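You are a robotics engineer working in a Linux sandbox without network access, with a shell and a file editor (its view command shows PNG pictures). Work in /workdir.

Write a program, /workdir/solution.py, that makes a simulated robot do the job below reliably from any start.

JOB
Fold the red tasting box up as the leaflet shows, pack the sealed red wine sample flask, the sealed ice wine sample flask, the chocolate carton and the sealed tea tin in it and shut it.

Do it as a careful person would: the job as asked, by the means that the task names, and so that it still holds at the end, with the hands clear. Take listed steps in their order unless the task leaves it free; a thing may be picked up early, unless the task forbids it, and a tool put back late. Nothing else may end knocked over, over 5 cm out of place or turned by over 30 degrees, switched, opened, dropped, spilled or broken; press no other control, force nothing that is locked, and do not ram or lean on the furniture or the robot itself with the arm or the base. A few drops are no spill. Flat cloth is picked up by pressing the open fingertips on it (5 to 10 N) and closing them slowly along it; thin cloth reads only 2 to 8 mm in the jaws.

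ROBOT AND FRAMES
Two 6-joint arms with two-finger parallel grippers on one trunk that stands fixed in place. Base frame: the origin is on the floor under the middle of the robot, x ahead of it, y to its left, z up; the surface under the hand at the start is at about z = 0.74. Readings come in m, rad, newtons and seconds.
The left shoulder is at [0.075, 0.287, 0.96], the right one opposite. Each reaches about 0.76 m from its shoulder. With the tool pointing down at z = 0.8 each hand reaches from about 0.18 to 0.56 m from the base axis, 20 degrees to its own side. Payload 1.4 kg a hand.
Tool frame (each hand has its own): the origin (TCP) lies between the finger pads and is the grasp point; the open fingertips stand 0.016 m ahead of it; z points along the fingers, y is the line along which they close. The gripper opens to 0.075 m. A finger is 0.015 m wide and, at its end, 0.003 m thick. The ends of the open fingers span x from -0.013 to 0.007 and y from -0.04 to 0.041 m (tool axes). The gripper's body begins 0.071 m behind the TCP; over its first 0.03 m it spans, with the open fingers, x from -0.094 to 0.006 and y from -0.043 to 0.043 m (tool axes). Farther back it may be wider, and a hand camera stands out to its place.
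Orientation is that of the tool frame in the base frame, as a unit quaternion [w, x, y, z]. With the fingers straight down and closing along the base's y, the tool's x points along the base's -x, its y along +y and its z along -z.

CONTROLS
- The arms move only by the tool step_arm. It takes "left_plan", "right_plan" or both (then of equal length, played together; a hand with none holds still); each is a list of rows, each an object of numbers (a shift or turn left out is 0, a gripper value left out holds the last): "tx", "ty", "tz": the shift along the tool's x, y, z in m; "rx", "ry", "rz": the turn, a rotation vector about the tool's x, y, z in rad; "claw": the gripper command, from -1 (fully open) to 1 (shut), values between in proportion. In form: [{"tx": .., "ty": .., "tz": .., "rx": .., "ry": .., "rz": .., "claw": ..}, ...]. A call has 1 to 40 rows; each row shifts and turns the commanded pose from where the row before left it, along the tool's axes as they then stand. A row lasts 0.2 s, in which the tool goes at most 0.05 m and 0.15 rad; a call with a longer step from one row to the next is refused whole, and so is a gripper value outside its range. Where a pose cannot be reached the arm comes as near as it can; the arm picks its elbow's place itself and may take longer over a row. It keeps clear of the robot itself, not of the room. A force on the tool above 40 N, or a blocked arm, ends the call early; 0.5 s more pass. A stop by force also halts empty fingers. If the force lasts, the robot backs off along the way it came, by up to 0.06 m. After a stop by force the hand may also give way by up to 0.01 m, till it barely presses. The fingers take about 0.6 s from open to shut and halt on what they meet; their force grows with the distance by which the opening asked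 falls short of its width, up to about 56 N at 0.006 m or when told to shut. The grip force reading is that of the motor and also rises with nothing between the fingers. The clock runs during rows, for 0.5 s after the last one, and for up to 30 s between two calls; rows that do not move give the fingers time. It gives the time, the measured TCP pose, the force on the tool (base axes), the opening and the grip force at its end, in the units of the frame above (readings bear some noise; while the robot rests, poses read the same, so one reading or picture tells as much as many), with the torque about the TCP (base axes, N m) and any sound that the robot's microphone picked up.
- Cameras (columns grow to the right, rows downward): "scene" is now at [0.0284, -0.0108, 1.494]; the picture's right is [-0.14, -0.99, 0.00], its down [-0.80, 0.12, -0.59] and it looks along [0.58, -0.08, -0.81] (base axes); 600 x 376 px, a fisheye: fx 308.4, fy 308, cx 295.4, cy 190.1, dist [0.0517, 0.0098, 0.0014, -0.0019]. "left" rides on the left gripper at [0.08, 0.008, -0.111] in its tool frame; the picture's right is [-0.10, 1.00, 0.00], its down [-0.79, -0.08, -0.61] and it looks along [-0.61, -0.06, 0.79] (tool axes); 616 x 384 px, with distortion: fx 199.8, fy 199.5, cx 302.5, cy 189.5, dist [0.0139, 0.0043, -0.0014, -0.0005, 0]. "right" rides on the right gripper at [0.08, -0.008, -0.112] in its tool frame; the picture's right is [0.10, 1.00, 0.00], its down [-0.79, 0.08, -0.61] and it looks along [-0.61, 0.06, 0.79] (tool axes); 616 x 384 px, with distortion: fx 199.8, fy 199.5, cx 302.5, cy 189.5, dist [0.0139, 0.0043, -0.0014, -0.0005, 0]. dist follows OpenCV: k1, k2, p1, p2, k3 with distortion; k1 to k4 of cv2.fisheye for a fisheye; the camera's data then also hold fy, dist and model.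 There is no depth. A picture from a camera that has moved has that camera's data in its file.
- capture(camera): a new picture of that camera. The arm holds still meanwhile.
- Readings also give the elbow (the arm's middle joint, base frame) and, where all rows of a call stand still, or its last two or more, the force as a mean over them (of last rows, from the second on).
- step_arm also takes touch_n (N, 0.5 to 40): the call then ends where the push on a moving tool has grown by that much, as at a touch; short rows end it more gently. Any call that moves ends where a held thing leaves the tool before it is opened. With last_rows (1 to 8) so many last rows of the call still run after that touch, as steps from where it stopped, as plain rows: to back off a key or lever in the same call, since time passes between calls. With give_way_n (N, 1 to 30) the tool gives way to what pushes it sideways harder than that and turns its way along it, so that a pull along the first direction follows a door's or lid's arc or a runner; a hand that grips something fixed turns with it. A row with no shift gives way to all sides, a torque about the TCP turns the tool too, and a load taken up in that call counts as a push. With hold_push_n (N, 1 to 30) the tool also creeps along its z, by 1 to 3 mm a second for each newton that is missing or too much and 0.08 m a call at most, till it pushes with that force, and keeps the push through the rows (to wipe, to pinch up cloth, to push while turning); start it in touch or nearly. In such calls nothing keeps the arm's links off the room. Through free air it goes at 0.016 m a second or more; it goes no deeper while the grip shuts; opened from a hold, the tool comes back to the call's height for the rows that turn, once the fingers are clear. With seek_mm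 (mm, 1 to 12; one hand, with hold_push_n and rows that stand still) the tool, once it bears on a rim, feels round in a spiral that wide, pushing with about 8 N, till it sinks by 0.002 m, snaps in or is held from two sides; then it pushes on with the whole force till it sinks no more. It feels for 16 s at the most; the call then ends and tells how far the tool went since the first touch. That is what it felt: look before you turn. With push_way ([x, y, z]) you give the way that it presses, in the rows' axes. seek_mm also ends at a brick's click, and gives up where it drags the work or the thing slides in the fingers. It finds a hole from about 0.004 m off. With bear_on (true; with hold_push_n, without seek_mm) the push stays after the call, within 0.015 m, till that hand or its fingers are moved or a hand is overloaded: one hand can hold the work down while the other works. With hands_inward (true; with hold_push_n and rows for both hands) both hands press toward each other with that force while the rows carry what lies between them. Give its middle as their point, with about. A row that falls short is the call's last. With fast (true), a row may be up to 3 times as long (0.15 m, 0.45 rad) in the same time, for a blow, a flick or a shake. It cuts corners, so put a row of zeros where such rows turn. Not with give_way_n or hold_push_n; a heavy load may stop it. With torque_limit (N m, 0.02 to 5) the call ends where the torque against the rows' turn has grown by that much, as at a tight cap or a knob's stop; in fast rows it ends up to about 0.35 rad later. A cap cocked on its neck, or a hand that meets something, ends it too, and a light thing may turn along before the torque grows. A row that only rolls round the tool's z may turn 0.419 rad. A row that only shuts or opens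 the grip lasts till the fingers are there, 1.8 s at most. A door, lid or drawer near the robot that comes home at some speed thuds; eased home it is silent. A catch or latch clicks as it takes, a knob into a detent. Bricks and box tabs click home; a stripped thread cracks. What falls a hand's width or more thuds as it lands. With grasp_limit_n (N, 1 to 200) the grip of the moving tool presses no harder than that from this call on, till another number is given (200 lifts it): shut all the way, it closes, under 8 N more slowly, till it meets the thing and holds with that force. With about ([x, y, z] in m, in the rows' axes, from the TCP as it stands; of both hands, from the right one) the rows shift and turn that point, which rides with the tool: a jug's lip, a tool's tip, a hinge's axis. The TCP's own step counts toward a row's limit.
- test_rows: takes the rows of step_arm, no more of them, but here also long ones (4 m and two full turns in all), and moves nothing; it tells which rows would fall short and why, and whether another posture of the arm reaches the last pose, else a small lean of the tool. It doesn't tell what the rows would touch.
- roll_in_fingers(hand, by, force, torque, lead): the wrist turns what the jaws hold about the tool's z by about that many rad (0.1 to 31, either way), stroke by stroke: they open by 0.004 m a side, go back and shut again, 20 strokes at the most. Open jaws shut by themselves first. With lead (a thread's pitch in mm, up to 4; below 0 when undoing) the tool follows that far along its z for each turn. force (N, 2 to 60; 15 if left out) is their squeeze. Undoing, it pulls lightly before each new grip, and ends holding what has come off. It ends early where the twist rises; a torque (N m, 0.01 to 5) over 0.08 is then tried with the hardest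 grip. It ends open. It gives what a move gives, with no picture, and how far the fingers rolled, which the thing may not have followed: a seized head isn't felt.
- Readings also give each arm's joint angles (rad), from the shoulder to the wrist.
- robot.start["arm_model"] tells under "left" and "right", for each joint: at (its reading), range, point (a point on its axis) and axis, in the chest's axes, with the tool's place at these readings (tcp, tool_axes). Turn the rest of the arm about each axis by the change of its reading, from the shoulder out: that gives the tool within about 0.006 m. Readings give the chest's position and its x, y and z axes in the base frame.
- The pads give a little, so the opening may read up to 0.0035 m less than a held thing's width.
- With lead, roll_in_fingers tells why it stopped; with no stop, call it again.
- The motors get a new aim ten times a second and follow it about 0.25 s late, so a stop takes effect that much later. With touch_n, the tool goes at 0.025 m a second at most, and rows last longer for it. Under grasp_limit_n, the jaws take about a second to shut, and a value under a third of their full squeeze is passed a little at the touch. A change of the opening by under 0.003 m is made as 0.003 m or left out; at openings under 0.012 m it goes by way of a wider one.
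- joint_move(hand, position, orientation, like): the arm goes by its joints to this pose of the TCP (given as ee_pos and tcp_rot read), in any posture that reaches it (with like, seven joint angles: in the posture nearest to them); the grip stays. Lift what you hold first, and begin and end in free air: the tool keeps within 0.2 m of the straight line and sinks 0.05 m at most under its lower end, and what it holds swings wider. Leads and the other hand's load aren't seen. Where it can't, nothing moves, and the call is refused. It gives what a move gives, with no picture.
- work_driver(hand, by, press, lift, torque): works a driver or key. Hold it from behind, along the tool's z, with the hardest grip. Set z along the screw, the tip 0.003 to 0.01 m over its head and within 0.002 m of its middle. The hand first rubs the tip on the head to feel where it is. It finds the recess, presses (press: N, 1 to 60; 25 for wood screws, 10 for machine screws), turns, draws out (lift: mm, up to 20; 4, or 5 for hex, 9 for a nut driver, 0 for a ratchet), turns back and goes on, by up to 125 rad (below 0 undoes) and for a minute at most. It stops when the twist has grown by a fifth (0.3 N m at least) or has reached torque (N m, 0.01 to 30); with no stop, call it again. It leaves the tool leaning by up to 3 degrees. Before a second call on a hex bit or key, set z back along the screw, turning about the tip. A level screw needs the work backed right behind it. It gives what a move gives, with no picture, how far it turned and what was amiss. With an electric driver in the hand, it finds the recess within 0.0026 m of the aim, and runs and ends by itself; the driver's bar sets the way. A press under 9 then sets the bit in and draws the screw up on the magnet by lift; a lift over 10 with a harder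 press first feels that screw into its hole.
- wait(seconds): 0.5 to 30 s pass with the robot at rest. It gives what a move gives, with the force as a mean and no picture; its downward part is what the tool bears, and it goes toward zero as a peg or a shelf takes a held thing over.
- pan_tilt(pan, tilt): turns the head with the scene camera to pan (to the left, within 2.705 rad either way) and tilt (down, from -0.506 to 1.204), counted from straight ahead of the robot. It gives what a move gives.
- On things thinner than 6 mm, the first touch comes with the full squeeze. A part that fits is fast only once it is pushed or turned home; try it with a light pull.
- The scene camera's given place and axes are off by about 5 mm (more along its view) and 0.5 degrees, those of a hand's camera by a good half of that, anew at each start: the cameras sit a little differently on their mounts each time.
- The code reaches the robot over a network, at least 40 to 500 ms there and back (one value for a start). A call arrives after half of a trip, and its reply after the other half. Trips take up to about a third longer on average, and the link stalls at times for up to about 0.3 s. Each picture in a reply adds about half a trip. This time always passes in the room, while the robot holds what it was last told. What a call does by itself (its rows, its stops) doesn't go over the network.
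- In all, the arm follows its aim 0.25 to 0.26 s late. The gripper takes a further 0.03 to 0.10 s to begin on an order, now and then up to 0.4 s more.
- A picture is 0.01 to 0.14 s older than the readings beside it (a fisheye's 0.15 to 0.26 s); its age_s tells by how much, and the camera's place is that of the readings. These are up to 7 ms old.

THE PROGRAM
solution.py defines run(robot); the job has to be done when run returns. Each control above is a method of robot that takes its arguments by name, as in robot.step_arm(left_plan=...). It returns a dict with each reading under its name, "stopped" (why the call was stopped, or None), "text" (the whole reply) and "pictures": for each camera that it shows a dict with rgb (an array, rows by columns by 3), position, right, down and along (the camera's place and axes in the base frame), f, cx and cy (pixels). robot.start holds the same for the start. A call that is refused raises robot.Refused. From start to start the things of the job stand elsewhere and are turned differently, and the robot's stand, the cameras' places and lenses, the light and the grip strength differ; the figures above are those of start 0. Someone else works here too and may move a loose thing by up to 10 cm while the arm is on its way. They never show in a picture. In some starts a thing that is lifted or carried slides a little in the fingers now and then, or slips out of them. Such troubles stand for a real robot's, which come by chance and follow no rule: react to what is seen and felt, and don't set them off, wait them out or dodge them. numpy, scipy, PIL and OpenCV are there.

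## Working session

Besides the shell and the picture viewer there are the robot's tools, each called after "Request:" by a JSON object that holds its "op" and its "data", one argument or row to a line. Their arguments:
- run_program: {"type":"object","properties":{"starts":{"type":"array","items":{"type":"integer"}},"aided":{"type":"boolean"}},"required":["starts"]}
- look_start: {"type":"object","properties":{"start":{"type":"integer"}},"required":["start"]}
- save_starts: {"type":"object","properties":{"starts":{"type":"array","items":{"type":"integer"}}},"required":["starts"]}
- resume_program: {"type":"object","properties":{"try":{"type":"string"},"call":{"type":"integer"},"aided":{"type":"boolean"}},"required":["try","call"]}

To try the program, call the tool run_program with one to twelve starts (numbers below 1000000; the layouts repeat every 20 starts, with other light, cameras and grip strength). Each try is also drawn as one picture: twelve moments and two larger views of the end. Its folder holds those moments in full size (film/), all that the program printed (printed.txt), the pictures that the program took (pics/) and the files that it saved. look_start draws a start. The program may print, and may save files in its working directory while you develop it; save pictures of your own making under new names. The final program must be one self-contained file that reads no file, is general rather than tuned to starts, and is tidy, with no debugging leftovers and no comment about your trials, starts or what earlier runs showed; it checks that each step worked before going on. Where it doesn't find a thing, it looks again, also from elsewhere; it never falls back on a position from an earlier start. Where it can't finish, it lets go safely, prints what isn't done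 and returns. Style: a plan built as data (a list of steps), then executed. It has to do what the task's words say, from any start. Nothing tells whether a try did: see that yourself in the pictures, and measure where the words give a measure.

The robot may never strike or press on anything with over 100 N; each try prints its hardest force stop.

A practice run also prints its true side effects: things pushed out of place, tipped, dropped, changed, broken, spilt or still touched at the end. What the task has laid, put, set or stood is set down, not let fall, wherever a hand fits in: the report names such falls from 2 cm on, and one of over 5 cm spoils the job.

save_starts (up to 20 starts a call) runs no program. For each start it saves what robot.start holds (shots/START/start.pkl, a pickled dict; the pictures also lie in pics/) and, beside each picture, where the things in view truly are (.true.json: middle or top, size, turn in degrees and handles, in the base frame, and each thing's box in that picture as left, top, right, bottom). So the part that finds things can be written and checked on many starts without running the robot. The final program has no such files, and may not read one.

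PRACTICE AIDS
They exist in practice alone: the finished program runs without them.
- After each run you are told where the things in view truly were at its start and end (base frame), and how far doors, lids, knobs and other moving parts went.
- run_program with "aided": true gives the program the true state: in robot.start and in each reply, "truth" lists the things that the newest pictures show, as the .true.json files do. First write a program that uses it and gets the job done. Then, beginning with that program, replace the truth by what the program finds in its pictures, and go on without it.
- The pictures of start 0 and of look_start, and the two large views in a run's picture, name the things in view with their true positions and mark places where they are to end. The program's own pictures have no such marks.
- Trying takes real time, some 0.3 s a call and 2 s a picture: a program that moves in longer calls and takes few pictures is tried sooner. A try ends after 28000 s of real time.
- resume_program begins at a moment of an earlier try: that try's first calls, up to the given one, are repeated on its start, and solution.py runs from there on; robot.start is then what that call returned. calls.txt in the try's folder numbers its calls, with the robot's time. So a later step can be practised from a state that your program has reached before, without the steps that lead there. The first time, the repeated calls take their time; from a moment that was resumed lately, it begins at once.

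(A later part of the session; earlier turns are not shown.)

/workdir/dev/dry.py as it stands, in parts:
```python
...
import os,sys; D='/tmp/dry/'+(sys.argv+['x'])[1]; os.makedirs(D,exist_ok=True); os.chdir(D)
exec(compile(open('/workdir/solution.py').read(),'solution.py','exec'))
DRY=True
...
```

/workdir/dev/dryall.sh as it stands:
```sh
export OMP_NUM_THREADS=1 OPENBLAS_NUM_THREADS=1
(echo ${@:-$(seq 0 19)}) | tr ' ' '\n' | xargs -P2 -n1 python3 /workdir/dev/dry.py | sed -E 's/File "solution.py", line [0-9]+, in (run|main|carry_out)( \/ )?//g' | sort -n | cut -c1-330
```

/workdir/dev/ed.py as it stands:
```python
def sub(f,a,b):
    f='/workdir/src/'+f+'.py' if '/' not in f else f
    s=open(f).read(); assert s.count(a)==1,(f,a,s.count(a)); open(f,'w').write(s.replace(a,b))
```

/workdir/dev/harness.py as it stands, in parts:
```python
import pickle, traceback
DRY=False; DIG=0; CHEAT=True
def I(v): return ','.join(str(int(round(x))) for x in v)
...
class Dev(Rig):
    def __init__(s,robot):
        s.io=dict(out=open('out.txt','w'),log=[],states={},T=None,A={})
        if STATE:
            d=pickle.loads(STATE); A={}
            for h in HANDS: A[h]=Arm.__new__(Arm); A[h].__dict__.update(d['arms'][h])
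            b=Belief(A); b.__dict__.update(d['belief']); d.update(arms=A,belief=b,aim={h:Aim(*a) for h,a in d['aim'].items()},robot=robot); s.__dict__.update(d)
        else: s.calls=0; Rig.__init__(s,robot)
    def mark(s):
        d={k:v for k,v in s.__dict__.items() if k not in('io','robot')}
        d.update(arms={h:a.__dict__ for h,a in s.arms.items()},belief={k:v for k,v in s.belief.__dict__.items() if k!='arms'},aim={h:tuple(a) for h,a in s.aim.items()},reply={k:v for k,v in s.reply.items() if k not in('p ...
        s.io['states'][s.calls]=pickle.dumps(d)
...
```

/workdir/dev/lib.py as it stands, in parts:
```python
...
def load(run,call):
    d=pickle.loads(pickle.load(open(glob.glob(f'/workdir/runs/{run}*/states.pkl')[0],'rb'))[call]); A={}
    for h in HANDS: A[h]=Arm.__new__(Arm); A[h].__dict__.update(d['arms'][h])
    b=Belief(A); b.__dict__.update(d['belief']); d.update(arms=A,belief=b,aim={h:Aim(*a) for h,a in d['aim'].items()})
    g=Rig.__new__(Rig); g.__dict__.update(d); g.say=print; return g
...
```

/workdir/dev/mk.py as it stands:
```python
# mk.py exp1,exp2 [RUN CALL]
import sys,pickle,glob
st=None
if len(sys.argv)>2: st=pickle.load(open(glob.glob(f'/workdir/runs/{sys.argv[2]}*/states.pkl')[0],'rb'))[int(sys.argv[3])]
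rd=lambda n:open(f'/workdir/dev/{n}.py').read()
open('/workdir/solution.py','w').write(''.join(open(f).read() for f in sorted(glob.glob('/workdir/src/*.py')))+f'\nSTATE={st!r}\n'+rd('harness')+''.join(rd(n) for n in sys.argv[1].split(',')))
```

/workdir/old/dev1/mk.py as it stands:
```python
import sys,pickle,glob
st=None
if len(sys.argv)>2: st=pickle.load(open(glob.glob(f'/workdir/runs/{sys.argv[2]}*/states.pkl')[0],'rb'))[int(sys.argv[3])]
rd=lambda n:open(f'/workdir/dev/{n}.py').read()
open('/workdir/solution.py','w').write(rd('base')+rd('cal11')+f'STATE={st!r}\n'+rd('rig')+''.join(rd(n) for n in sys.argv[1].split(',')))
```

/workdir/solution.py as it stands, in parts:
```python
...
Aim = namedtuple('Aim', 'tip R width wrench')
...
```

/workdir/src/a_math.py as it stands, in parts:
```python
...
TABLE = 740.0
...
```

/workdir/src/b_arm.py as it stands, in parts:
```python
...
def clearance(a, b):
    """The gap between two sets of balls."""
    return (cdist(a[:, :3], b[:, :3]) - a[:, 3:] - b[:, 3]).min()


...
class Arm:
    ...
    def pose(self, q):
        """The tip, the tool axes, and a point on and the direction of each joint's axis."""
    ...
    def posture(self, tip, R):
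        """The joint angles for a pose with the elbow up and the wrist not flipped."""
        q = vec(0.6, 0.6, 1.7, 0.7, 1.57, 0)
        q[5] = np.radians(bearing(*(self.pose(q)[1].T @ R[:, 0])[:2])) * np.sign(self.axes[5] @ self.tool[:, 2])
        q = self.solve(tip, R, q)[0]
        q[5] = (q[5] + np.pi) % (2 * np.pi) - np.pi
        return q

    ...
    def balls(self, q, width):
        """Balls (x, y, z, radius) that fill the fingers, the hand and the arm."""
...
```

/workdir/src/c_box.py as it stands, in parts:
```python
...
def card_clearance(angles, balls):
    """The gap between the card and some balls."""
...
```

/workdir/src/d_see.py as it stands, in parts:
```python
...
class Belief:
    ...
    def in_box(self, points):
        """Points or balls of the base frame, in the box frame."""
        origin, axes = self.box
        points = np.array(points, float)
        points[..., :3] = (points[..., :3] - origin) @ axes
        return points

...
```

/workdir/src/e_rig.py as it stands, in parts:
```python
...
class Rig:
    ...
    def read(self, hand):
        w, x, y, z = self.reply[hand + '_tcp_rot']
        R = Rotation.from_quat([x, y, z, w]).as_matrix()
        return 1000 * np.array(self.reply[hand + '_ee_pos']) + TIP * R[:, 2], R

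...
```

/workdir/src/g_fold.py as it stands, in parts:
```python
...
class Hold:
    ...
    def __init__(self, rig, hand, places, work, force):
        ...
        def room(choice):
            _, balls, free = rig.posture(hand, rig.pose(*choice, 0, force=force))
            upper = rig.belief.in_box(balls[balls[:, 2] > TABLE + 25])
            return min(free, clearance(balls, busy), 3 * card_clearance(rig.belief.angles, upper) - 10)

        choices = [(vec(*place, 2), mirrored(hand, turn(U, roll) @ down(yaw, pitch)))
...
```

```bash
cd /workdir; python3 - <<'EOF'
exec(open('dev/ed.py').read())
sub('g_fold','''            _, balls, free = rig.posture(hand, rig.pose(*choice, 0, force=force))
            upper = rig.belief.in_box(balls[balls[:, 2] > TABLE + 25])
            return min(free, clearance(balls, busy), 3 * card_clearance(rig.belief.angles, upper) - 10)
''','''            q, balls, free = rig.posture(hand, rig.pose(*choice, 0, force=force))
            arm = rig.belief.in_box(rig.belief.balls(hand, q, 0))
            return min(free, clearance(balls, busy), 3 * card_clearance(rig.belief.angles, arm[arm[:, 2] > 25]) - 10)
''')
EOF
sed -i 's/CHEAT=True/CHEAT=False/' dev/harness.py; python3 dev/mk.py e9; time sh dev/dryall.sh 0 14; grep -E "^hold|^side" /tmp/dry/0/out.txt /tmp/dry/14/out.txt | cut -c1-150
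```

```text
0 course [298. -33.  14.] [322. -46.   7.] [345. -60.   0.] cost 2.2 gaps [15. 32. 57. 66. 79.] 12 sim s 546
14 course [430. 129. -25.] [432.  50. -12.] [375.   0.   0.] cost 0.0 gaps [ -1.   6.  53.  80. 117.] 138 sim s 533
/tmp/dry/0/out.txt:side [   0. -106.    0.] [0. 2. 0.] 25
/tmp/dry/0/out.txt:hold [ 5. 20.  2.] [ 0.54  0.55 -0.64] [-0.2  -0.65 -0.73] 34
/tmp/dry/0/out.txt:side [  0. 106.   0.] [ 0. -2.  0.] 25
/tmp/dry/0/out.txt:hold [  5. -20.   2.] [-0.77  0.5  -0.4 ] [ 0.54  0.17 -0.83] 35
/tmp/dry/0/out.txt:hold [150. -85.   2.] [-0.97 -0.23 -0.11] [ 0.    0.42 -0.91] 51
/tmp/dry/0/out.txt:hold [190. -50.   2.] [-0.53 -0.63 -0.57] [ 0.37  0.44 -0.82] 57
/tmp/dry/0/out.txt:hold [190. -50.   2.] [-0.53 -0.63 -0.57] [ 0.37  0.44 -0.82] 57
/tmp/dry/0/out.txt:hold [150.  85.   2.] [-0.64  0.69 -0.32] [ 0.   -0.42 -0.91] 51
/tmp/dry/0/out.txt:hold [190.  50.   2.] [-0.53  0.63 -0.57] [ 0.37 -0.44 -0.82] 57
/tmp/dry/0/out.txt:hold [190.  50.   2.] [-0.53  0.63 -0.57] [ 0.37 -0.44 -0.82] 57
/tmp/dry/14/out.txt:side [   0. -106.    0.] [0. 2. 0.] -7
/tmp/dry/14/out.txt:hold [ 5. 38.  2.] [-0.77 -0.5  -0.4 ] [ 0.54 -0.17 -0.83] 50
/tmp/dry/14/out.txt:side [  0. 106.   0.] [ 0. -2.  0.] 25
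/tmp/dry/14/out.txt:hold [  5. -20.   2.] [-0.77  0.5  -0.4 ] [ 0.54  0.17 -0.83] 37
/tmp/dry/14/out.txt:hold [150. -85.   2.] [-0.94  0.31  0.14] [ 0.    0.42 -0.91] 44
/tmp/dry/14/out.txt:hold [190. -50.   2.] [-0.53 -0.63 -0.57] [ 0.37  0.44 -0.82] 57
/tmp/dry/14/out.txt:hold [190. -50.   2.] [-0.53 -0.63 -0.57] [ 0.37  0.44 -0.82] 57
/tmp/dry/14/out.txt:hold [150.  85.   2.] [-0.88 -0.44 -0.17] [ 0.32 -0.29 -0.9 ] 50
/tmp/dry/14/out.txt:hold [190.  50.   2.] [-0.53  0.63 -0.57] [ 0.37 -0.44 -0.82] 57
/tmp/dry/14/out.txt:hold [190.  50.   2.] [-0.53  0.63 -0.57] [ 0.37 -0.44 -0.82] 57
real	0m45.615s
user	1m29.961s
sys	0m0.145s
```

```bash
cd /workdir; ls runs | tail -3; python3 dev/mk.py e9; grep -n "CHEAT=" solution.py; grep -n "arm\[arm" solution.py
```

```text
039_start15
039_start5
039_start6
1694:DRY=False; DIG=0; CHEAT=False
1093:            return min(free, clearance(balls, busy), 3 * card_clearance(rig.belief.angles, arm[arm[:, 2] > 25]) - 10)
```

Request:
{"op": "run_program", "data": {
  "starts": [5,14,15,0,8],
  "aided": true
}}

```text
start 5: the program crashed; ended at 57 s after 40 calls; force stops 0; side effects: pairing chocolate is still touched; picture: runs/040_start5/film.png
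truly, at the start (base frame, m): red tasting box middle [0.437, 0.126, 0.741], turned -83.0 degrees; sealed red wine sample flask middle [0.378, 0.318, 0.75], turned -91.0 degrees; red tasting box inside top [0.438, 0.126, 0.742], turned -83.0 degrees; sealed ice wine sample flask middle [0.594, 0.33, 0.75], turned -123.0 degrees; chocolate carton middle [0.279, -0.176, 0.75], turned -161.0 degrees; sealed tea tin middle [0.574, -0.07, 0.751], turned -41.0 degrees; red tasting box left front ear middle [0.33, 0.245, 0.741], turned to -0.0 degrees (shut 90.0, open 0.0); red tasting box right front ear middle [0.362, -0.016, 0.741], turned to -0.0 degrees (shut 90.0, open 0.0); red tasting box left side middle [0.421, 0.257, 0.741], turned to 0.0 degrees (shut 90.0, open 0.0); red tasting box wall top middle [0.319, 0.111, 0.741], turned to -0.0 degrees (shut 90.0, open 0.0); red tasting box front wall middle [0.347, 0.115, 0.741], turned to -0.0 degrees (shut 90.0, open 0.0); red tasting box inner wall middle [0.291, 0.108, 0.741], turned to -0.0 degrees (shut 90.0, open 0.0); red tasting box right side middle [0.453, -0.005, 0.741], turned to 0.0 degrees (shut 90.0, open 0.0); red tasting box left back ear middle [0.51, 0.268, 0.741], turned to 0.0 degrees (shut 90.0, open 0.0); red tasting box back wall middle [0.527, 0.137, 0.741], turned to -0.0 degrees (shut 90.0, open 0.0); red tasting box right back ear middle [0.542, 0.006, 0.741], turned to 0.0 degrees (shut 90.0, open 0.0)
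truly, at the end (base frame, m): red tasting box middle [0.437, 0.126, 0.741], turned -83.0 degrees; sealed red wine sample flask middle [0.378, 0.318, 0.75], turned -91.0 degrees; red tasting box inside top [0.438, 0.126, 0.742], turned -83.0 degrees; sealed ice wine sample flask middle [0.594, 0.33, 0.75], turned -123.0 degrees; chocolate carton middle [0.277, -0.177, 0.75], turned -161.0 degrees; sealed tea tin middle [0.574, -0.07, 0.751], turned -41.0 degrees; red tasting box right front ear middle [0.362, -0.016, 0.741], turned to -0.0 degrees (shut 90.0, open 0.0); red tasting box right side middle [0.453, -0.005, 0.741], turned to 0.0 degrees (shut 90.0, open 0.0); red tasting box left front ear middle [0.33, 0.245, 0.741], turned to -0.0 degrees (shut 90.0, open 0.0); red tasting box inner wall middle [0.291, 0.108, 0.741], turned to -0.0 degrees (shut 90.0, open 0.0); red tasting box left side middle [0.421, 0.257, 0.741], turned to 0.0 degrees (shut 90.0, open 0.0); red tasting box wall top middle [0.319, 0.111, 0.741], turned to -0.0 degrees (shut 90.0, open 0.0); red tasting box front wall middle [0.347, 0.115, 0.741], turned to -0.0 degrees (shut 90.0, open 0.0); red tasting box right back ear middle [0.542, 0.006, 0.741], turned to 0.0 degrees (shut 90.0, open 0.0); red tasting box left back ear middle [0.51, 0.268, 0.741], turned to 0.0 degrees (shut 90.0, open 0.0); red tasting box left lid wing middle [0.601, 0.269, 0.741], turned to 0.0 degrees (shut 90.0, open 0.0)
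truly, parts that move: red tasting box left front ear turns from 90 (shut) to 0 (open) degrees: -0 at the start, -0 to -0 on the way, -0 at the end; red tasting box right front ear turns from 90 (shut) to 0 (open) degrees: -0 at the start, -0 to -0 on the way, -0 at the end; red tasting box left side turns from 90 (shut) to 0 (open) degrees: 0 at the start, 0 to 0 on the way, 0 at the end; red tasting box wall top turns from 90 (shut) to 0 (open) degrees: -0 at the start, -0 to -0 on the way, -0 at the end; red tasting box front wall turns from 90 (shut) to 0 (open) degrees: -0 at the start, -0 to -0 on the way, -0 at the end; red tasting box inner wall turns from 90 (shut) to 0 (open) degrees: -0 at the start, -0 to -0 on the way, -0 at the end; red tasting box right side turns from 90 (shut) to 0 (open) degrees: 0 at the start, 0 to 0 on the way, 0 at the end; red tasting box left back ear turns from 90 (shut) to 0 (open) degrees: 0 at the start, 0 to 0 on the way, 0 at the end
Traceback (most recent call last):
  File "solution.py", line 1755, in run
    g.mark(); pickle.dump(g.io['log'],open('log.pkl','wb')); pickle.dump(g.io['states'],open('states.pkl','wb'))
    ~~~~~~^^
  File "solution.py", line 1709, in mark
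    s.io['states'][s.calls]=pickle.dumps(d)
                            ~~~~~~~~~~~~^^^
_pickle.PicklingError: Can't pickle <class '<run_path>.Aim'>: import of module '<run_path>' failed

start 14: the program crashed; ended at 51 s after 40 calls; force stops 0; side effects: pairing chocolate is still touched; picture: runs/040_start14/film.png
truly, at the start (base frame, m): red tasting box middle [0.43, 0.129, 0.741], turned -115.0 degrees; sealed red wine sample flask middle [0.359, 0.327, 0.751], turned 158.0 degrees; red tasting box inside top [0.431, 0.129, 0.742], turned -115.0 degrees; sealed ice wine sample flask middle [0.491, 0.336, 0.75], turned -90.0 degrees; chocolate carton middle [0.321, -0.166, 0.75], turned 57.0 degrees; sealed tea tin middle [0.443, -0.15, 0.751], turned -154.0 degrees; red tasting box inner wall middle [0.297, 0.192, 0.741], turned to 0.0 degrees (shut 90.0, open 0.0); red tasting box wall top middle [0.322, 0.18, 0.741], turned to 0.0 degrees (shut 90.0, open 0.0); red tasting box front wall middle [0.348, 0.168, 0.741], turned to -0.0 degrees (shut 90.0, open 0.0); red tasting box right side middle [0.373, 0.01, 0.741], turned to -0.0 degrees (shut 90.0, open 0.0); red tasting box left front ear middle [0.404, 0.287, 0.741], turned to 0.0 degrees (shut 90.0, open 0.0); red tasting box right back ear middle [0.454, -0.029, 0.741], turned to 0.0 degrees (shut 90.0, open 0.0); red tasting box right front ear middle [0.291, 0.049, 0.741], turned to -0.0 degrees (shut 90.0, open 0.0); red tasting box left side middle [0.487, 0.248, 0.741], turned to 0.0 degrees (shut 90.0, open 0.0); red tasting box right lid wing middle [0.541, -0.059, 0.741], turned to 0.0 degrees (shut 90.0, open 0.0); red tasting box back wall middle [0.512, 0.09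, 0.741], turned to 0.0 degrees (shut 90.0, open 0.0)
truly, at the end (base frame, m): red tasting box middle [0.43, 0.129, 0.741], turned -115.0 degrees; sealed red wine sample flask middle [0.359, 0.327, 0.751], turned 158.0 degrees; red tasting box inside top [0.431, 0.129, 0.742], turned -115.0 degrees; sealed ice wine sample flask middle [0.491, 0.336, 0.75], turned -90.0 degrees; chocolate carton middle [0.32, -0.167, 0.75], turned 56.0 degrees; sealed tea tin middle [0.443, -0.15, 0.751], turned -154.0 degrees; red tasting box right side middle [0.373, 0.01, 0.741], turned to -0.0 degrees (shut 90.0, open 0.0); red tasting box right back ear middle [0.454, -0.029, 0.741], turned to 0.0 degrees (shut 90.0, open 0.0); red tasting box right front ear middle [0.291, 0.049, 0.741], turned to -0.0 degrees (shut 90.0, open 0.0); red tasting box right lid wing middle [0.541, -0.059, 0.741], turned to 0.0 degrees (shut 90.0, open 0.0); red tasting box left front ear middle [0.404, 0.287, 0.741], turned to 0.0 degrees (shut 90.0, open 0.0); red tasting box inner wall middle [0.297, 0.192, 0.741], turned to 0.0 degrees (shut 90.0, open 0.0); red tasting box wall top middle [0.322, 0.18, 0.741], turned to 0.0 degrees (shut 90.0, open 0.0); red tasting box back wall middle [0.512, 0.09, 0.741], turned to 0.0 degrees (shut 90.0, open 0.0); red tasting box left side middle [0.487, 0.248, 0.741], turned to 0.0 degrees (shut 90.0, open 0.0); red tasting box front wall middle [0.348, 0.168, 0.741], turned to -0.0 degrees (shut 90.0, open 0.0)
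truly, parts that move: red tasting box inner wall turns from 90 (shut) to 0 (open) degrees: 0 at the start, 0 to 0 on the way, 0 at the end; red tasting box wall top turns from 90 (shut) to 0 (open) degrees: 0 at the start, 0 to 0 on the way, 0 at the end; red tasting box front wall turns from 90 (shut) to 0 (open) degrees: -0 at the start, -0 to -0 on the way, -0 at the end; red tasting box right side turns from 90 (shut) to 0 (open) degrees: -0 at the start, -0 to -0 on the way, -0 at the end; red tasting box left front ear turns from 90 (shut) to 0 (open) degrees: 0 at the start, 0 to 0 on the way, 0 at the end; red tasting box right back ear turns from 90 (shut) to 0 (open) degrees: 0 at the start, 0 to 0 on the way, 0 at the end; red tasting box right front ear turns from 90 (shut) to 0 (open) degrees: -0 at the start, -0 to -0 on the way, -0 at the end; red tasting box left side turns from 90 (shut) to 0 (open) degrees: 0 at the start, 0 to 0 on the way, 0 at the end
Traceback (most recent call last):
  File "solution.py", line 1755, in run
    g.mark(); pickle.dump(g.io['log'],open('log.pkl','wb')); pickle.dump(g.io['states'],open('states.pkl','wb'))
    ~~~~~~^^
  File "solution.py", line 1709, in mark
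    s.io['states'][s.calls]=pickle.dumps(d)
                            ~~~~~~~~~~~~^^^
_pickle.PicklingError: Can't pickle <class '<run_path>.Aim'>: import of module '<run_path>' failed

start 15: the program crashed; ended at 63 s after 42 calls; force stops 0; side effects: pairing chocolate is still touched; picture: runs/040_start15/film.png
truly, at the start (base frame, m): red tasting box middle [0.419, 0.036, 0.741], turned -60.0 degrees; sealed red wine sample flask middle [0.332, 0.222, 0.75], turned -106.0 degrees; red tasting box inside top [0.42, 0.037, 0.742], turned -60.0 degrees; sealed ice wine sample flask middle [0.575, 0.229, 0.752], turned 56.0 degrees; chocolate carton middle [0.321, -0.226, 0.75], turned -74.0 degrees; sealed tea tin middle [0.532, -0.276, 0.751], turned 152.0 degrees; red tasting box inner wall middle [0.291, -0.037, 0.741], turned to -0.0 degrees (shut 90.0, open 0.0); red tasting box right front ear middle [0.405, -0.124, 0.741], turned to -0.0 degrees (shut 90.0, open 0.0); red tasting box wall top middle [0.316, -0.023, 0.741], turned to -0.0 degrees (shut 90.0, open 0.0); red tasting box front wall middle [0.34, -0.009, 0.741], turned to -0.0 degrees (shut 90.0, open 0.0); red tasting box right side middle [0.485, -0.079, 0.741], turned to -0.0 degrees (shut 90.0, open 0.0); red tasting box left front ear middle [0.274, 0.105, 0.741], turned to 0.0 degrees (shut 90.0, open 0.0); red tasting box right back ear middle [0.563, -0.033, 0.741], turned to 0.0 degrees (shut 90.0, open 0.0); red tasting box left side middle [0.353, 0.151, 0.741], turned to 0.0 degrees (shut 90.0, open 0.0); red tasting box back wall middle [0.498, 0.081, 0.741], turned to -0.0 degrees (shut 90.0, open 0.0); red tasting box left back ear middle [0.431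, 0.195, 0.741], turned to 0.0 degrees (shut 90.0, open 0.0)
truly, at the end (base frame, m): red tasting box middle [0.419, 0.036, 0.741], turned -60.0 degrees; sealed red wine sample flask middle [0.332, 0.222, 0.75], turned -106.0 degrees; red tasting box inside top [0.42, 0.037, 0.742], turned -60.0 degrees; sealed ice wine sample flask middle [0.575, 0.229, 0.752], turned 56.0 degrees; chocolate carton middle [0.321, -0.227, 0.75], turned -74.0 degrees; sealed tea tin middle [0.532, -0.276, 0.751], turned 152.0 degrees; red tasting box right front ear middle [0.405, -0.124, 0.741], turned to -0.0 degrees (shut 90.0, open 0.0); red tasting box inner wall middle [0.291, -0.037, 0.741], turned to -0.0 degrees (shut 90.0, open 0.0); red tasting box wall top middle [0.316, -0.023, 0.741], turned to -0.0 degrees (shut 90.0, open 0.0); red tasting box front wall middle [0.34, -0.009, 0.741], turned to -0.0 degrees (shut 90.0, open 0.0); red tasting box right side middle [0.485, -0.079, 0.741], turned to -0.0 degrees (shut 90.0, open 0.0); red tasting box right back ear middle [0.563, -0.033, 0.741], turned to 0.0 degrees (shut 90.0, open 0.0); red tasting box left front ear middle [0.274, 0.105, 0.741], turned to 0.0 degrees (shut 90.0, open 0.0); red tasting box left back ear middle [0.431, 0.195, 0.741], turned to 0.0 degrees (shut 90.0, open 0.0); red tasting box left side middle [0.353, 0.151, 0.741], turned to 0.0 degrees (shut 90.0, open 0.0); red tasting box back wall middle [0.498, 0.081, 0.741], turned to -0.0 degrees (shut 90.0, open 0.0)
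truly, parts that move: red tasting box inner wall turns from 90 (shut) to 0 (open) degrees: -0 at the start, -0 to -0 on the way, -0 at the end; red tasting box right front ear turns from 90 (shut) to 0 (open) degrees: -0 at the start, -0 to -0 on the way, -0 at the end; red tasting box wall top turns from 90 (shut) to 0 (open) degrees: -0 at the start, -0 to -0 on the way, -0 at the end; red tasting box front wall turns from 90 (shut) to 0 (open) degrees: -0 at the start, -0 to -0 on the way, -0 at the end; red tasting box right side turns from 90 (shut) to 0 (open) degrees: -0 at the start, -0 to -0 on the way, -0 at the end; red tasting box left front ear turns from 90 (shut) to 0 (open) degrees: 0 at the start, 0 to 0 on the way, 0 at the end; red tasting box right back ear turns from 90 (shut) to 0 (open) degrees: 0 at the start, 0 to 0 on the way, 0 at the end; red tasting box left side turns from 90 (shut) to 0 (open) degrees: 0 at the start, 0 to 0 on the way, 0 at the end
Traceback (most recent call last):
  File "solution.py", line 1755, in run
    g.mark(); pickle.dump(g.io['log'],open('log.pkl','wb')); pickle.dump(g.io['states'],open('states.pkl','wb'))
    ~~~~~~^^
  File "solution.py", line 1709, in mark
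    s.io['states'][s.calls]=pickle.dumps(d)
                            ~~~~~~~~~~~~^^^
_pickle.PicklingError: Can't pickle <class '<run_path>.Aim'>: import of module '<run_path>' failed

start 0: the program crashed; ended at 57 s after 42 calls; force stops 0; side effects: pairing chocolate is still touched; picture: runs/040_start0/film.png
truly, at the start (base frame, m): red tasting box middle [0.298, -0.033, 0.741], turned -76.0 degrees; sealed red wine sample flask middle [0.347, 0.212, 0.75], turned -92.0 degrees; red tasting box inside top [0.299, -0.033, 0.742], turned -76.0 degrees; sealed ice wine sample flask middle [0.459, 0.225, 0.75], turned -176.0 degrees; chocolate carton middle [0.3, -0.279, 0.75], turned -158.0 degrees; sealed tea tin middle [0.535, -0.22, 0.751], turned 14.0 degrees; red tasting box right front ear middle [0.24, -0.183, 0.741], turned to -0.0 degrees (shut 90.0, open 0.0); red tasting box right side middle [0.329, -0.162, 0.741], turned to 0.0 degrees (shut 90.0, open 0.0); red tasting box left side middle [0.267, 0.095, 0.741], turned to 0.0 degrees (shut 90.0, open 0.0); red tasting box left front ear middle [0.178, 0.073, 0.741], turned to -0.0 degrees (shut 90.0, open 0.0); red tasting box right back ear middle [0.416, -0.14, 0.741], turned to 0.0 degrees (shut 90.0, open 0.0); red tasting box front wall middle [0.209, -0.055, 0.741], turned to -0.0 degrees (shut 90.0, open 0.0); red tasting box left back ear middle [0.354, 0.116, 0.741], turned to 0.0 degrees (shut 90.0, open 0.0); red tasting box wall top middle [0.182, -0.061, 0.741], turned to -0.0 degrees (shut 90.0, open 0.0); red tasting box inner wall middle [0.155, -0.068, 0.741], turned to -0.0 degrees (shut 90.0, open 0.0); red tasting box back wall middle [0.386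, -0.012, 0.741], turned to -0.0 degrees (shut 90.0, open 0.0)
truly, at the end (base frame, m): red tasting box middle [0.298, -0.033, 0.741], turned -76.0 degrees; sealed red wine sample flask middle [0.347, 0.212, 0.75], turned -92.0 degrees; red tasting box inside top [0.299, -0.033, 0.742], turned -76.0 degrees; sealed ice wine sample flask middle [0.459, 0.225, 0.75], turned -176.0 degrees; chocolate carton middle [0.299, -0.279, 0.75], turned -158.0 degrees; sealed tea tin middle [0.535, -0.22, 0.751], turned 14.0 degrees; red tasting box right front ear middle [0.24, -0.183, 0.741], turned to -0.0 degrees (shut 90.0, open 0.0); red tasting box right side middle [0.329, -0.162, 0.741], turned to 0.0 degrees (shut 90.0, open 0.0); red tasting box right back ear middle [0.416, -0.14, 0.741], turned to 0.0 degrees (shut 90.0, open 0.0); red tasting box front wall middle [0.209, -0.055, 0.741], turned to -0.0 degrees (shut 90.0, open 0.0); red tasting box wall top middle [0.182, -0.061, 0.741], turned to -0.0 degrees (shut 90.0, open 0.0); red tasting box inner wall middle [0.155, -0.068, 0.741], turned to -0.0 degrees (shut 90.0, open 0.0); red tasting box right lid wing middle [0.502, -0.11, 0.741], turned to 0.0 degrees (shut 90.0, open 0.0); red tasting box back wall middle [0.386, -0.012, 0.741], turned to -0.0 degrees (shut 90.0, open 0.0); red tasting box lid middle [0.47, 0.008, 0.741], turned to -0.0 degrees (shut 90.0, open 0.0); red tasting box left front ear middle [0.178, 0.073, 0.741], turned to -0.0 degrees (shut 90.0, open 0.0)
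truly, parts that move: red tasting box right front ear turns from 90 (shut) to 0 (open) degrees: -0 at the start, -0 to -0 on the way, -0 at the end; red tasting box right side turns from 90 (shut) to 0 (open) degrees: 0 at the start, 0 to 0 on the way, 0 at the end; red tasting box left side turns from 90 (shut) to 0 (open) degrees: 0 at the start, 0 to 0 on the way, 0 at the end; red tasting box left front ear turns from 90 (shut) to 0 (open) degrees: -0 at the start, -0 to -0 on the way, -0 at the end; red tasting box right back ear turns from 90 (shut) to 0 (open) degrees: 0 at the start, 0 to 0 on the way, 0 at the end; red tasting box front wall turns from 90 (shut) to 0 (open) degrees: -0 at the start, -0 to -0 on the way, -0 at the end; red tasting box left back ear turns from 90 (shut) to 0 (open) degrees: 0 at the start, 0 to 0 on the way, 0 at the end; red tasting box wall top turns from 90 (shut) to 0 (open) degrees: -0 at the start, -0 to -0 on the way, -0 at the end
Traceback (most recent call last):
  File "solution.py", line 1755, in run
    g.mark(); pickle.dump(g.io['log'],open('log.pkl','wb')); pickle.dump(g.io['states'],open('states.pkl','wb'))
    ~~~~~~^^
  File "solution.py", line 1709, in mark
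    s.io['states'][s.calls]=pickle.dumps(d)
                            ~~~~~~~~~~~~^^^
_pickle.PicklingError: Can't pickle <class '<run_path>.Aim'>: import of module '<run_path>' failed

start 8: the program crashed; ended at 53 s after 43 calls; force stops 0; side effects: pairing chocolate is still touched; picture: runs/040_start8/film.png
truly, at the start (base frame, m): red tasting box middle [0.406, 0.012, 0.741], turned -95.0 degrees; sealed red wine sample flask middle [0.348, 0.291, 0.75], turned -89.0 degrees; red tasting box inside top [0.408, 0.012, 0.742], turned -95.0 degrees; sealed ice wine sample flask middle [0.5, 0.269, 0.75], turned -99.0 degrees; chocolate carton middle [0.305, -0.2, 0.75], turned 175.0 degrees; sealed tea tin middle [0.508, -0.208, 0.751], turned 47.0 degrees; red tasting box left front ear middle [0.327, 0.152, 0.741], turned to -0.0 degrees (shut 90.0, open 0.0); red tasting box right front ear middle [0.303, -0.11, 0.741], turned to -0.0 degrees (shut 90.0, open 0.0); red tasting box wall top middle [0.288, 0.023, 0.741], turned to -0.0 degrees (shut 90.0, open 0.0); red tasting box front wall middle [0.316, 0.021, 0.741], turned to -0.0 degrees (shut 90.0, open 0.0); red tasting box left side middle [0.419, 0.144, 0.741], turned to 0.0 degrees (shut 90.0, open 0.0); red tasting box inner wall middle [0.26, 0.026, 0.741], turned to -0.0 degrees (shut 90.0, open 0.0); red tasting box right side middle [0.394, -0.119, 0.741], turned to 0.0 degrees (shut 90.0, open 0.0); red tasting box left back ear middle [0.508, 0.135, 0.741], turned to 0.0 degrees (shut 90.0, open 0.0); red tasting box back wall middle [0.497, 0.004, 0.741], turned to -0.0 degrees (shut 90.0, open 0.0); red tasting box right back ear middle [0.484, -0.127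, 0.741], turned to 0.0 degrees (shut 90.0, open 0.0)
truly, at the end (base frame, m): red tasting box middle [0.406, 0.012, 0.741], turned -95.0 degrees; sealed red wine sample flask middle [0.348, 0.291, 0.75], turned -89.0 degrees; red tasting box inside top [0.408, 0.012, 0.742], turned -95.0 degrees; sealed ice wine sample flask middle [0.5, 0.269, 0.75], turned -99.0 degrees; chocolate carton middle [0.303, -0.2, 0.75], turned 174.0 degrees; sealed tea tin middle [0.508, -0.208, 0.751], turned 47.0 degrees; red tasting box right front ear middle [0.303, -0.11, 0.741], turned to -0.0 degrees (shut 90.0, open 0.0); red tasting box right side middle [0.394, -0.119, 0.741], turned to 0.0 degrees (shut 90.0, open 0.0); red tasting box right back ear middle [0.484, -0.127, 0.741], turned to 0.0 degrees (shut 90.0, open 0.0); red tasting box front wall middle [0.316, 0.021, 0.741], turned to -0.0 degrees (shut 90.0, open 0.0); red tasting box wall top middle [0.288, 0.023, 0.741], turned to -0.0 degrees (shut 90.0, open 0.0); red tasting box inner wall middle [0.26, 0.026, 0.741], turned to -0.0 degrees (shut 90.0, open 0.0); red tasting box back wall middle [0.497, 0.004, 0.741], turned to -0.0 degrees (shut 90.0, open 0.0); red tasting box right lid wing middle [0.576, -0.126, 0.741], turned to 0.0 degrees (shut 90.0, open 0.0); red tasting box lid middle [0.583, -0.004, 0.741], turned to -0.0 degrees (shut 90.0, open 0.0); red tasting box left front ear middle [0.327, 0.152, 0.741], turned to -0.0 degrees (shut 90.0, open 0.0)
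truly, parts that move: red tasting box left front ear turns from 90 (shut) to 0 (open) degrees: -0 at the start, -0 to -0 on the way, -0 at the end; red tasting box right front ear turns from 90 (shut) to 0 (open) degrees: -0 at the start, -0 to -0 on the way, -0 at the end; red tasting box wall top turns from 90 (shut) to 0 (open) degrees: -0 at the start, -0 to -0 on the way, -0 at the end; red tasting box front wall turns from 90 (shut) to 0 (open) degrees: -0 at the start, -0 to -0 on the way, -0 at the end; red tasting box left side turns from 90 (shut) to 0 (open) degrees: 0 at the start, 0 to 0 on the way, 0 at the end; red tasting box inner wall turns from 90 (shut) to 0 (open) degrees: -0 at the start, -0 to -0 on the way, -0 at the end; red tasting box right side turns from 90 (shut) to 0 (open) degrees: 0 at the start, 0 to 0 on the way, 0 at the end; red tasting box left back ear turns from 90 (shut) to 0 (open) degrees: 0 at the start, 0 to 0 on the way, 0 at the end
Traceback (most recent call last):
  File "solution.py", line 1755, in run
    g.mark(); pickle.dump(g.io['log'],open('log.pkl','wb')); pickle.dump(g.io['states'],open('states.pkl','wb'))
    ~~~~~~^^
  File "solution.py", line 1709, in mark
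    s.io['states'][s.calls]=pickle.dumps(d)
                            ~~~~~~~~~~~~^^^
_pickle.PicklingError: Can't pickle <class '<run_path>.Aim'>: import of module '<run_path>' failed
```

```bash
cd /workdir; python3 - <<'EOF'
p='dev/harness.py'; s=open(p).read()
s=s.replace("aim={h:tuple(a) for h,a in s.aim.items()},","aim={h:tuple(a) for h,a in s.aim.items()},load={h:tuple(a) for h,a in s.load.items()},")
s=s.replace("aim={h:Aim(*a) for h,a in d['aim'].items()},","aim={h:Aim(*a) for h,a in d['aim'].items()},load={h:Aim(*a) for h,a in (d['load'] or {}).items()},")
open(p,'w').write(s)
p='dev/dry.py'; s=open(p).read()
s=s.replace("exec(compile(open('/workdir/solution.py').read(),'solution.py','exec'))","_n,__name__=__name__,'<run_path>'; exec(compile(open('/workdir/solution.py').read(),'solution.py','exec')); __name__=_n")
open(p,'w').write(s)
EOF
python3 dev/mk.py e9; sh dev/dryall.sh 8; rm -rf runs/040*; ls -la /tmp/dry/8
```

```text
8 course [406.  12.  -5.] [390.   6.  -2.] [375.   0.   0.] cost 0.0 gaps [84. 85. 86. 89. 95.] 92 sim s 514
total 18932
drwxr-xr-x  2 agent agent     4096 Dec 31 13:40 .
drwxr-xr-x 22 agent agent     4096 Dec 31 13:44 ..
-rw-r--r--  1 agent agent  5577844 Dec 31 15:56 log.pkl
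-rw-r--r--  1 agent agent    14094 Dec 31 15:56 out.txt
-rw-r--r--  1 agent agent 13780000 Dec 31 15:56 states.pkl
```

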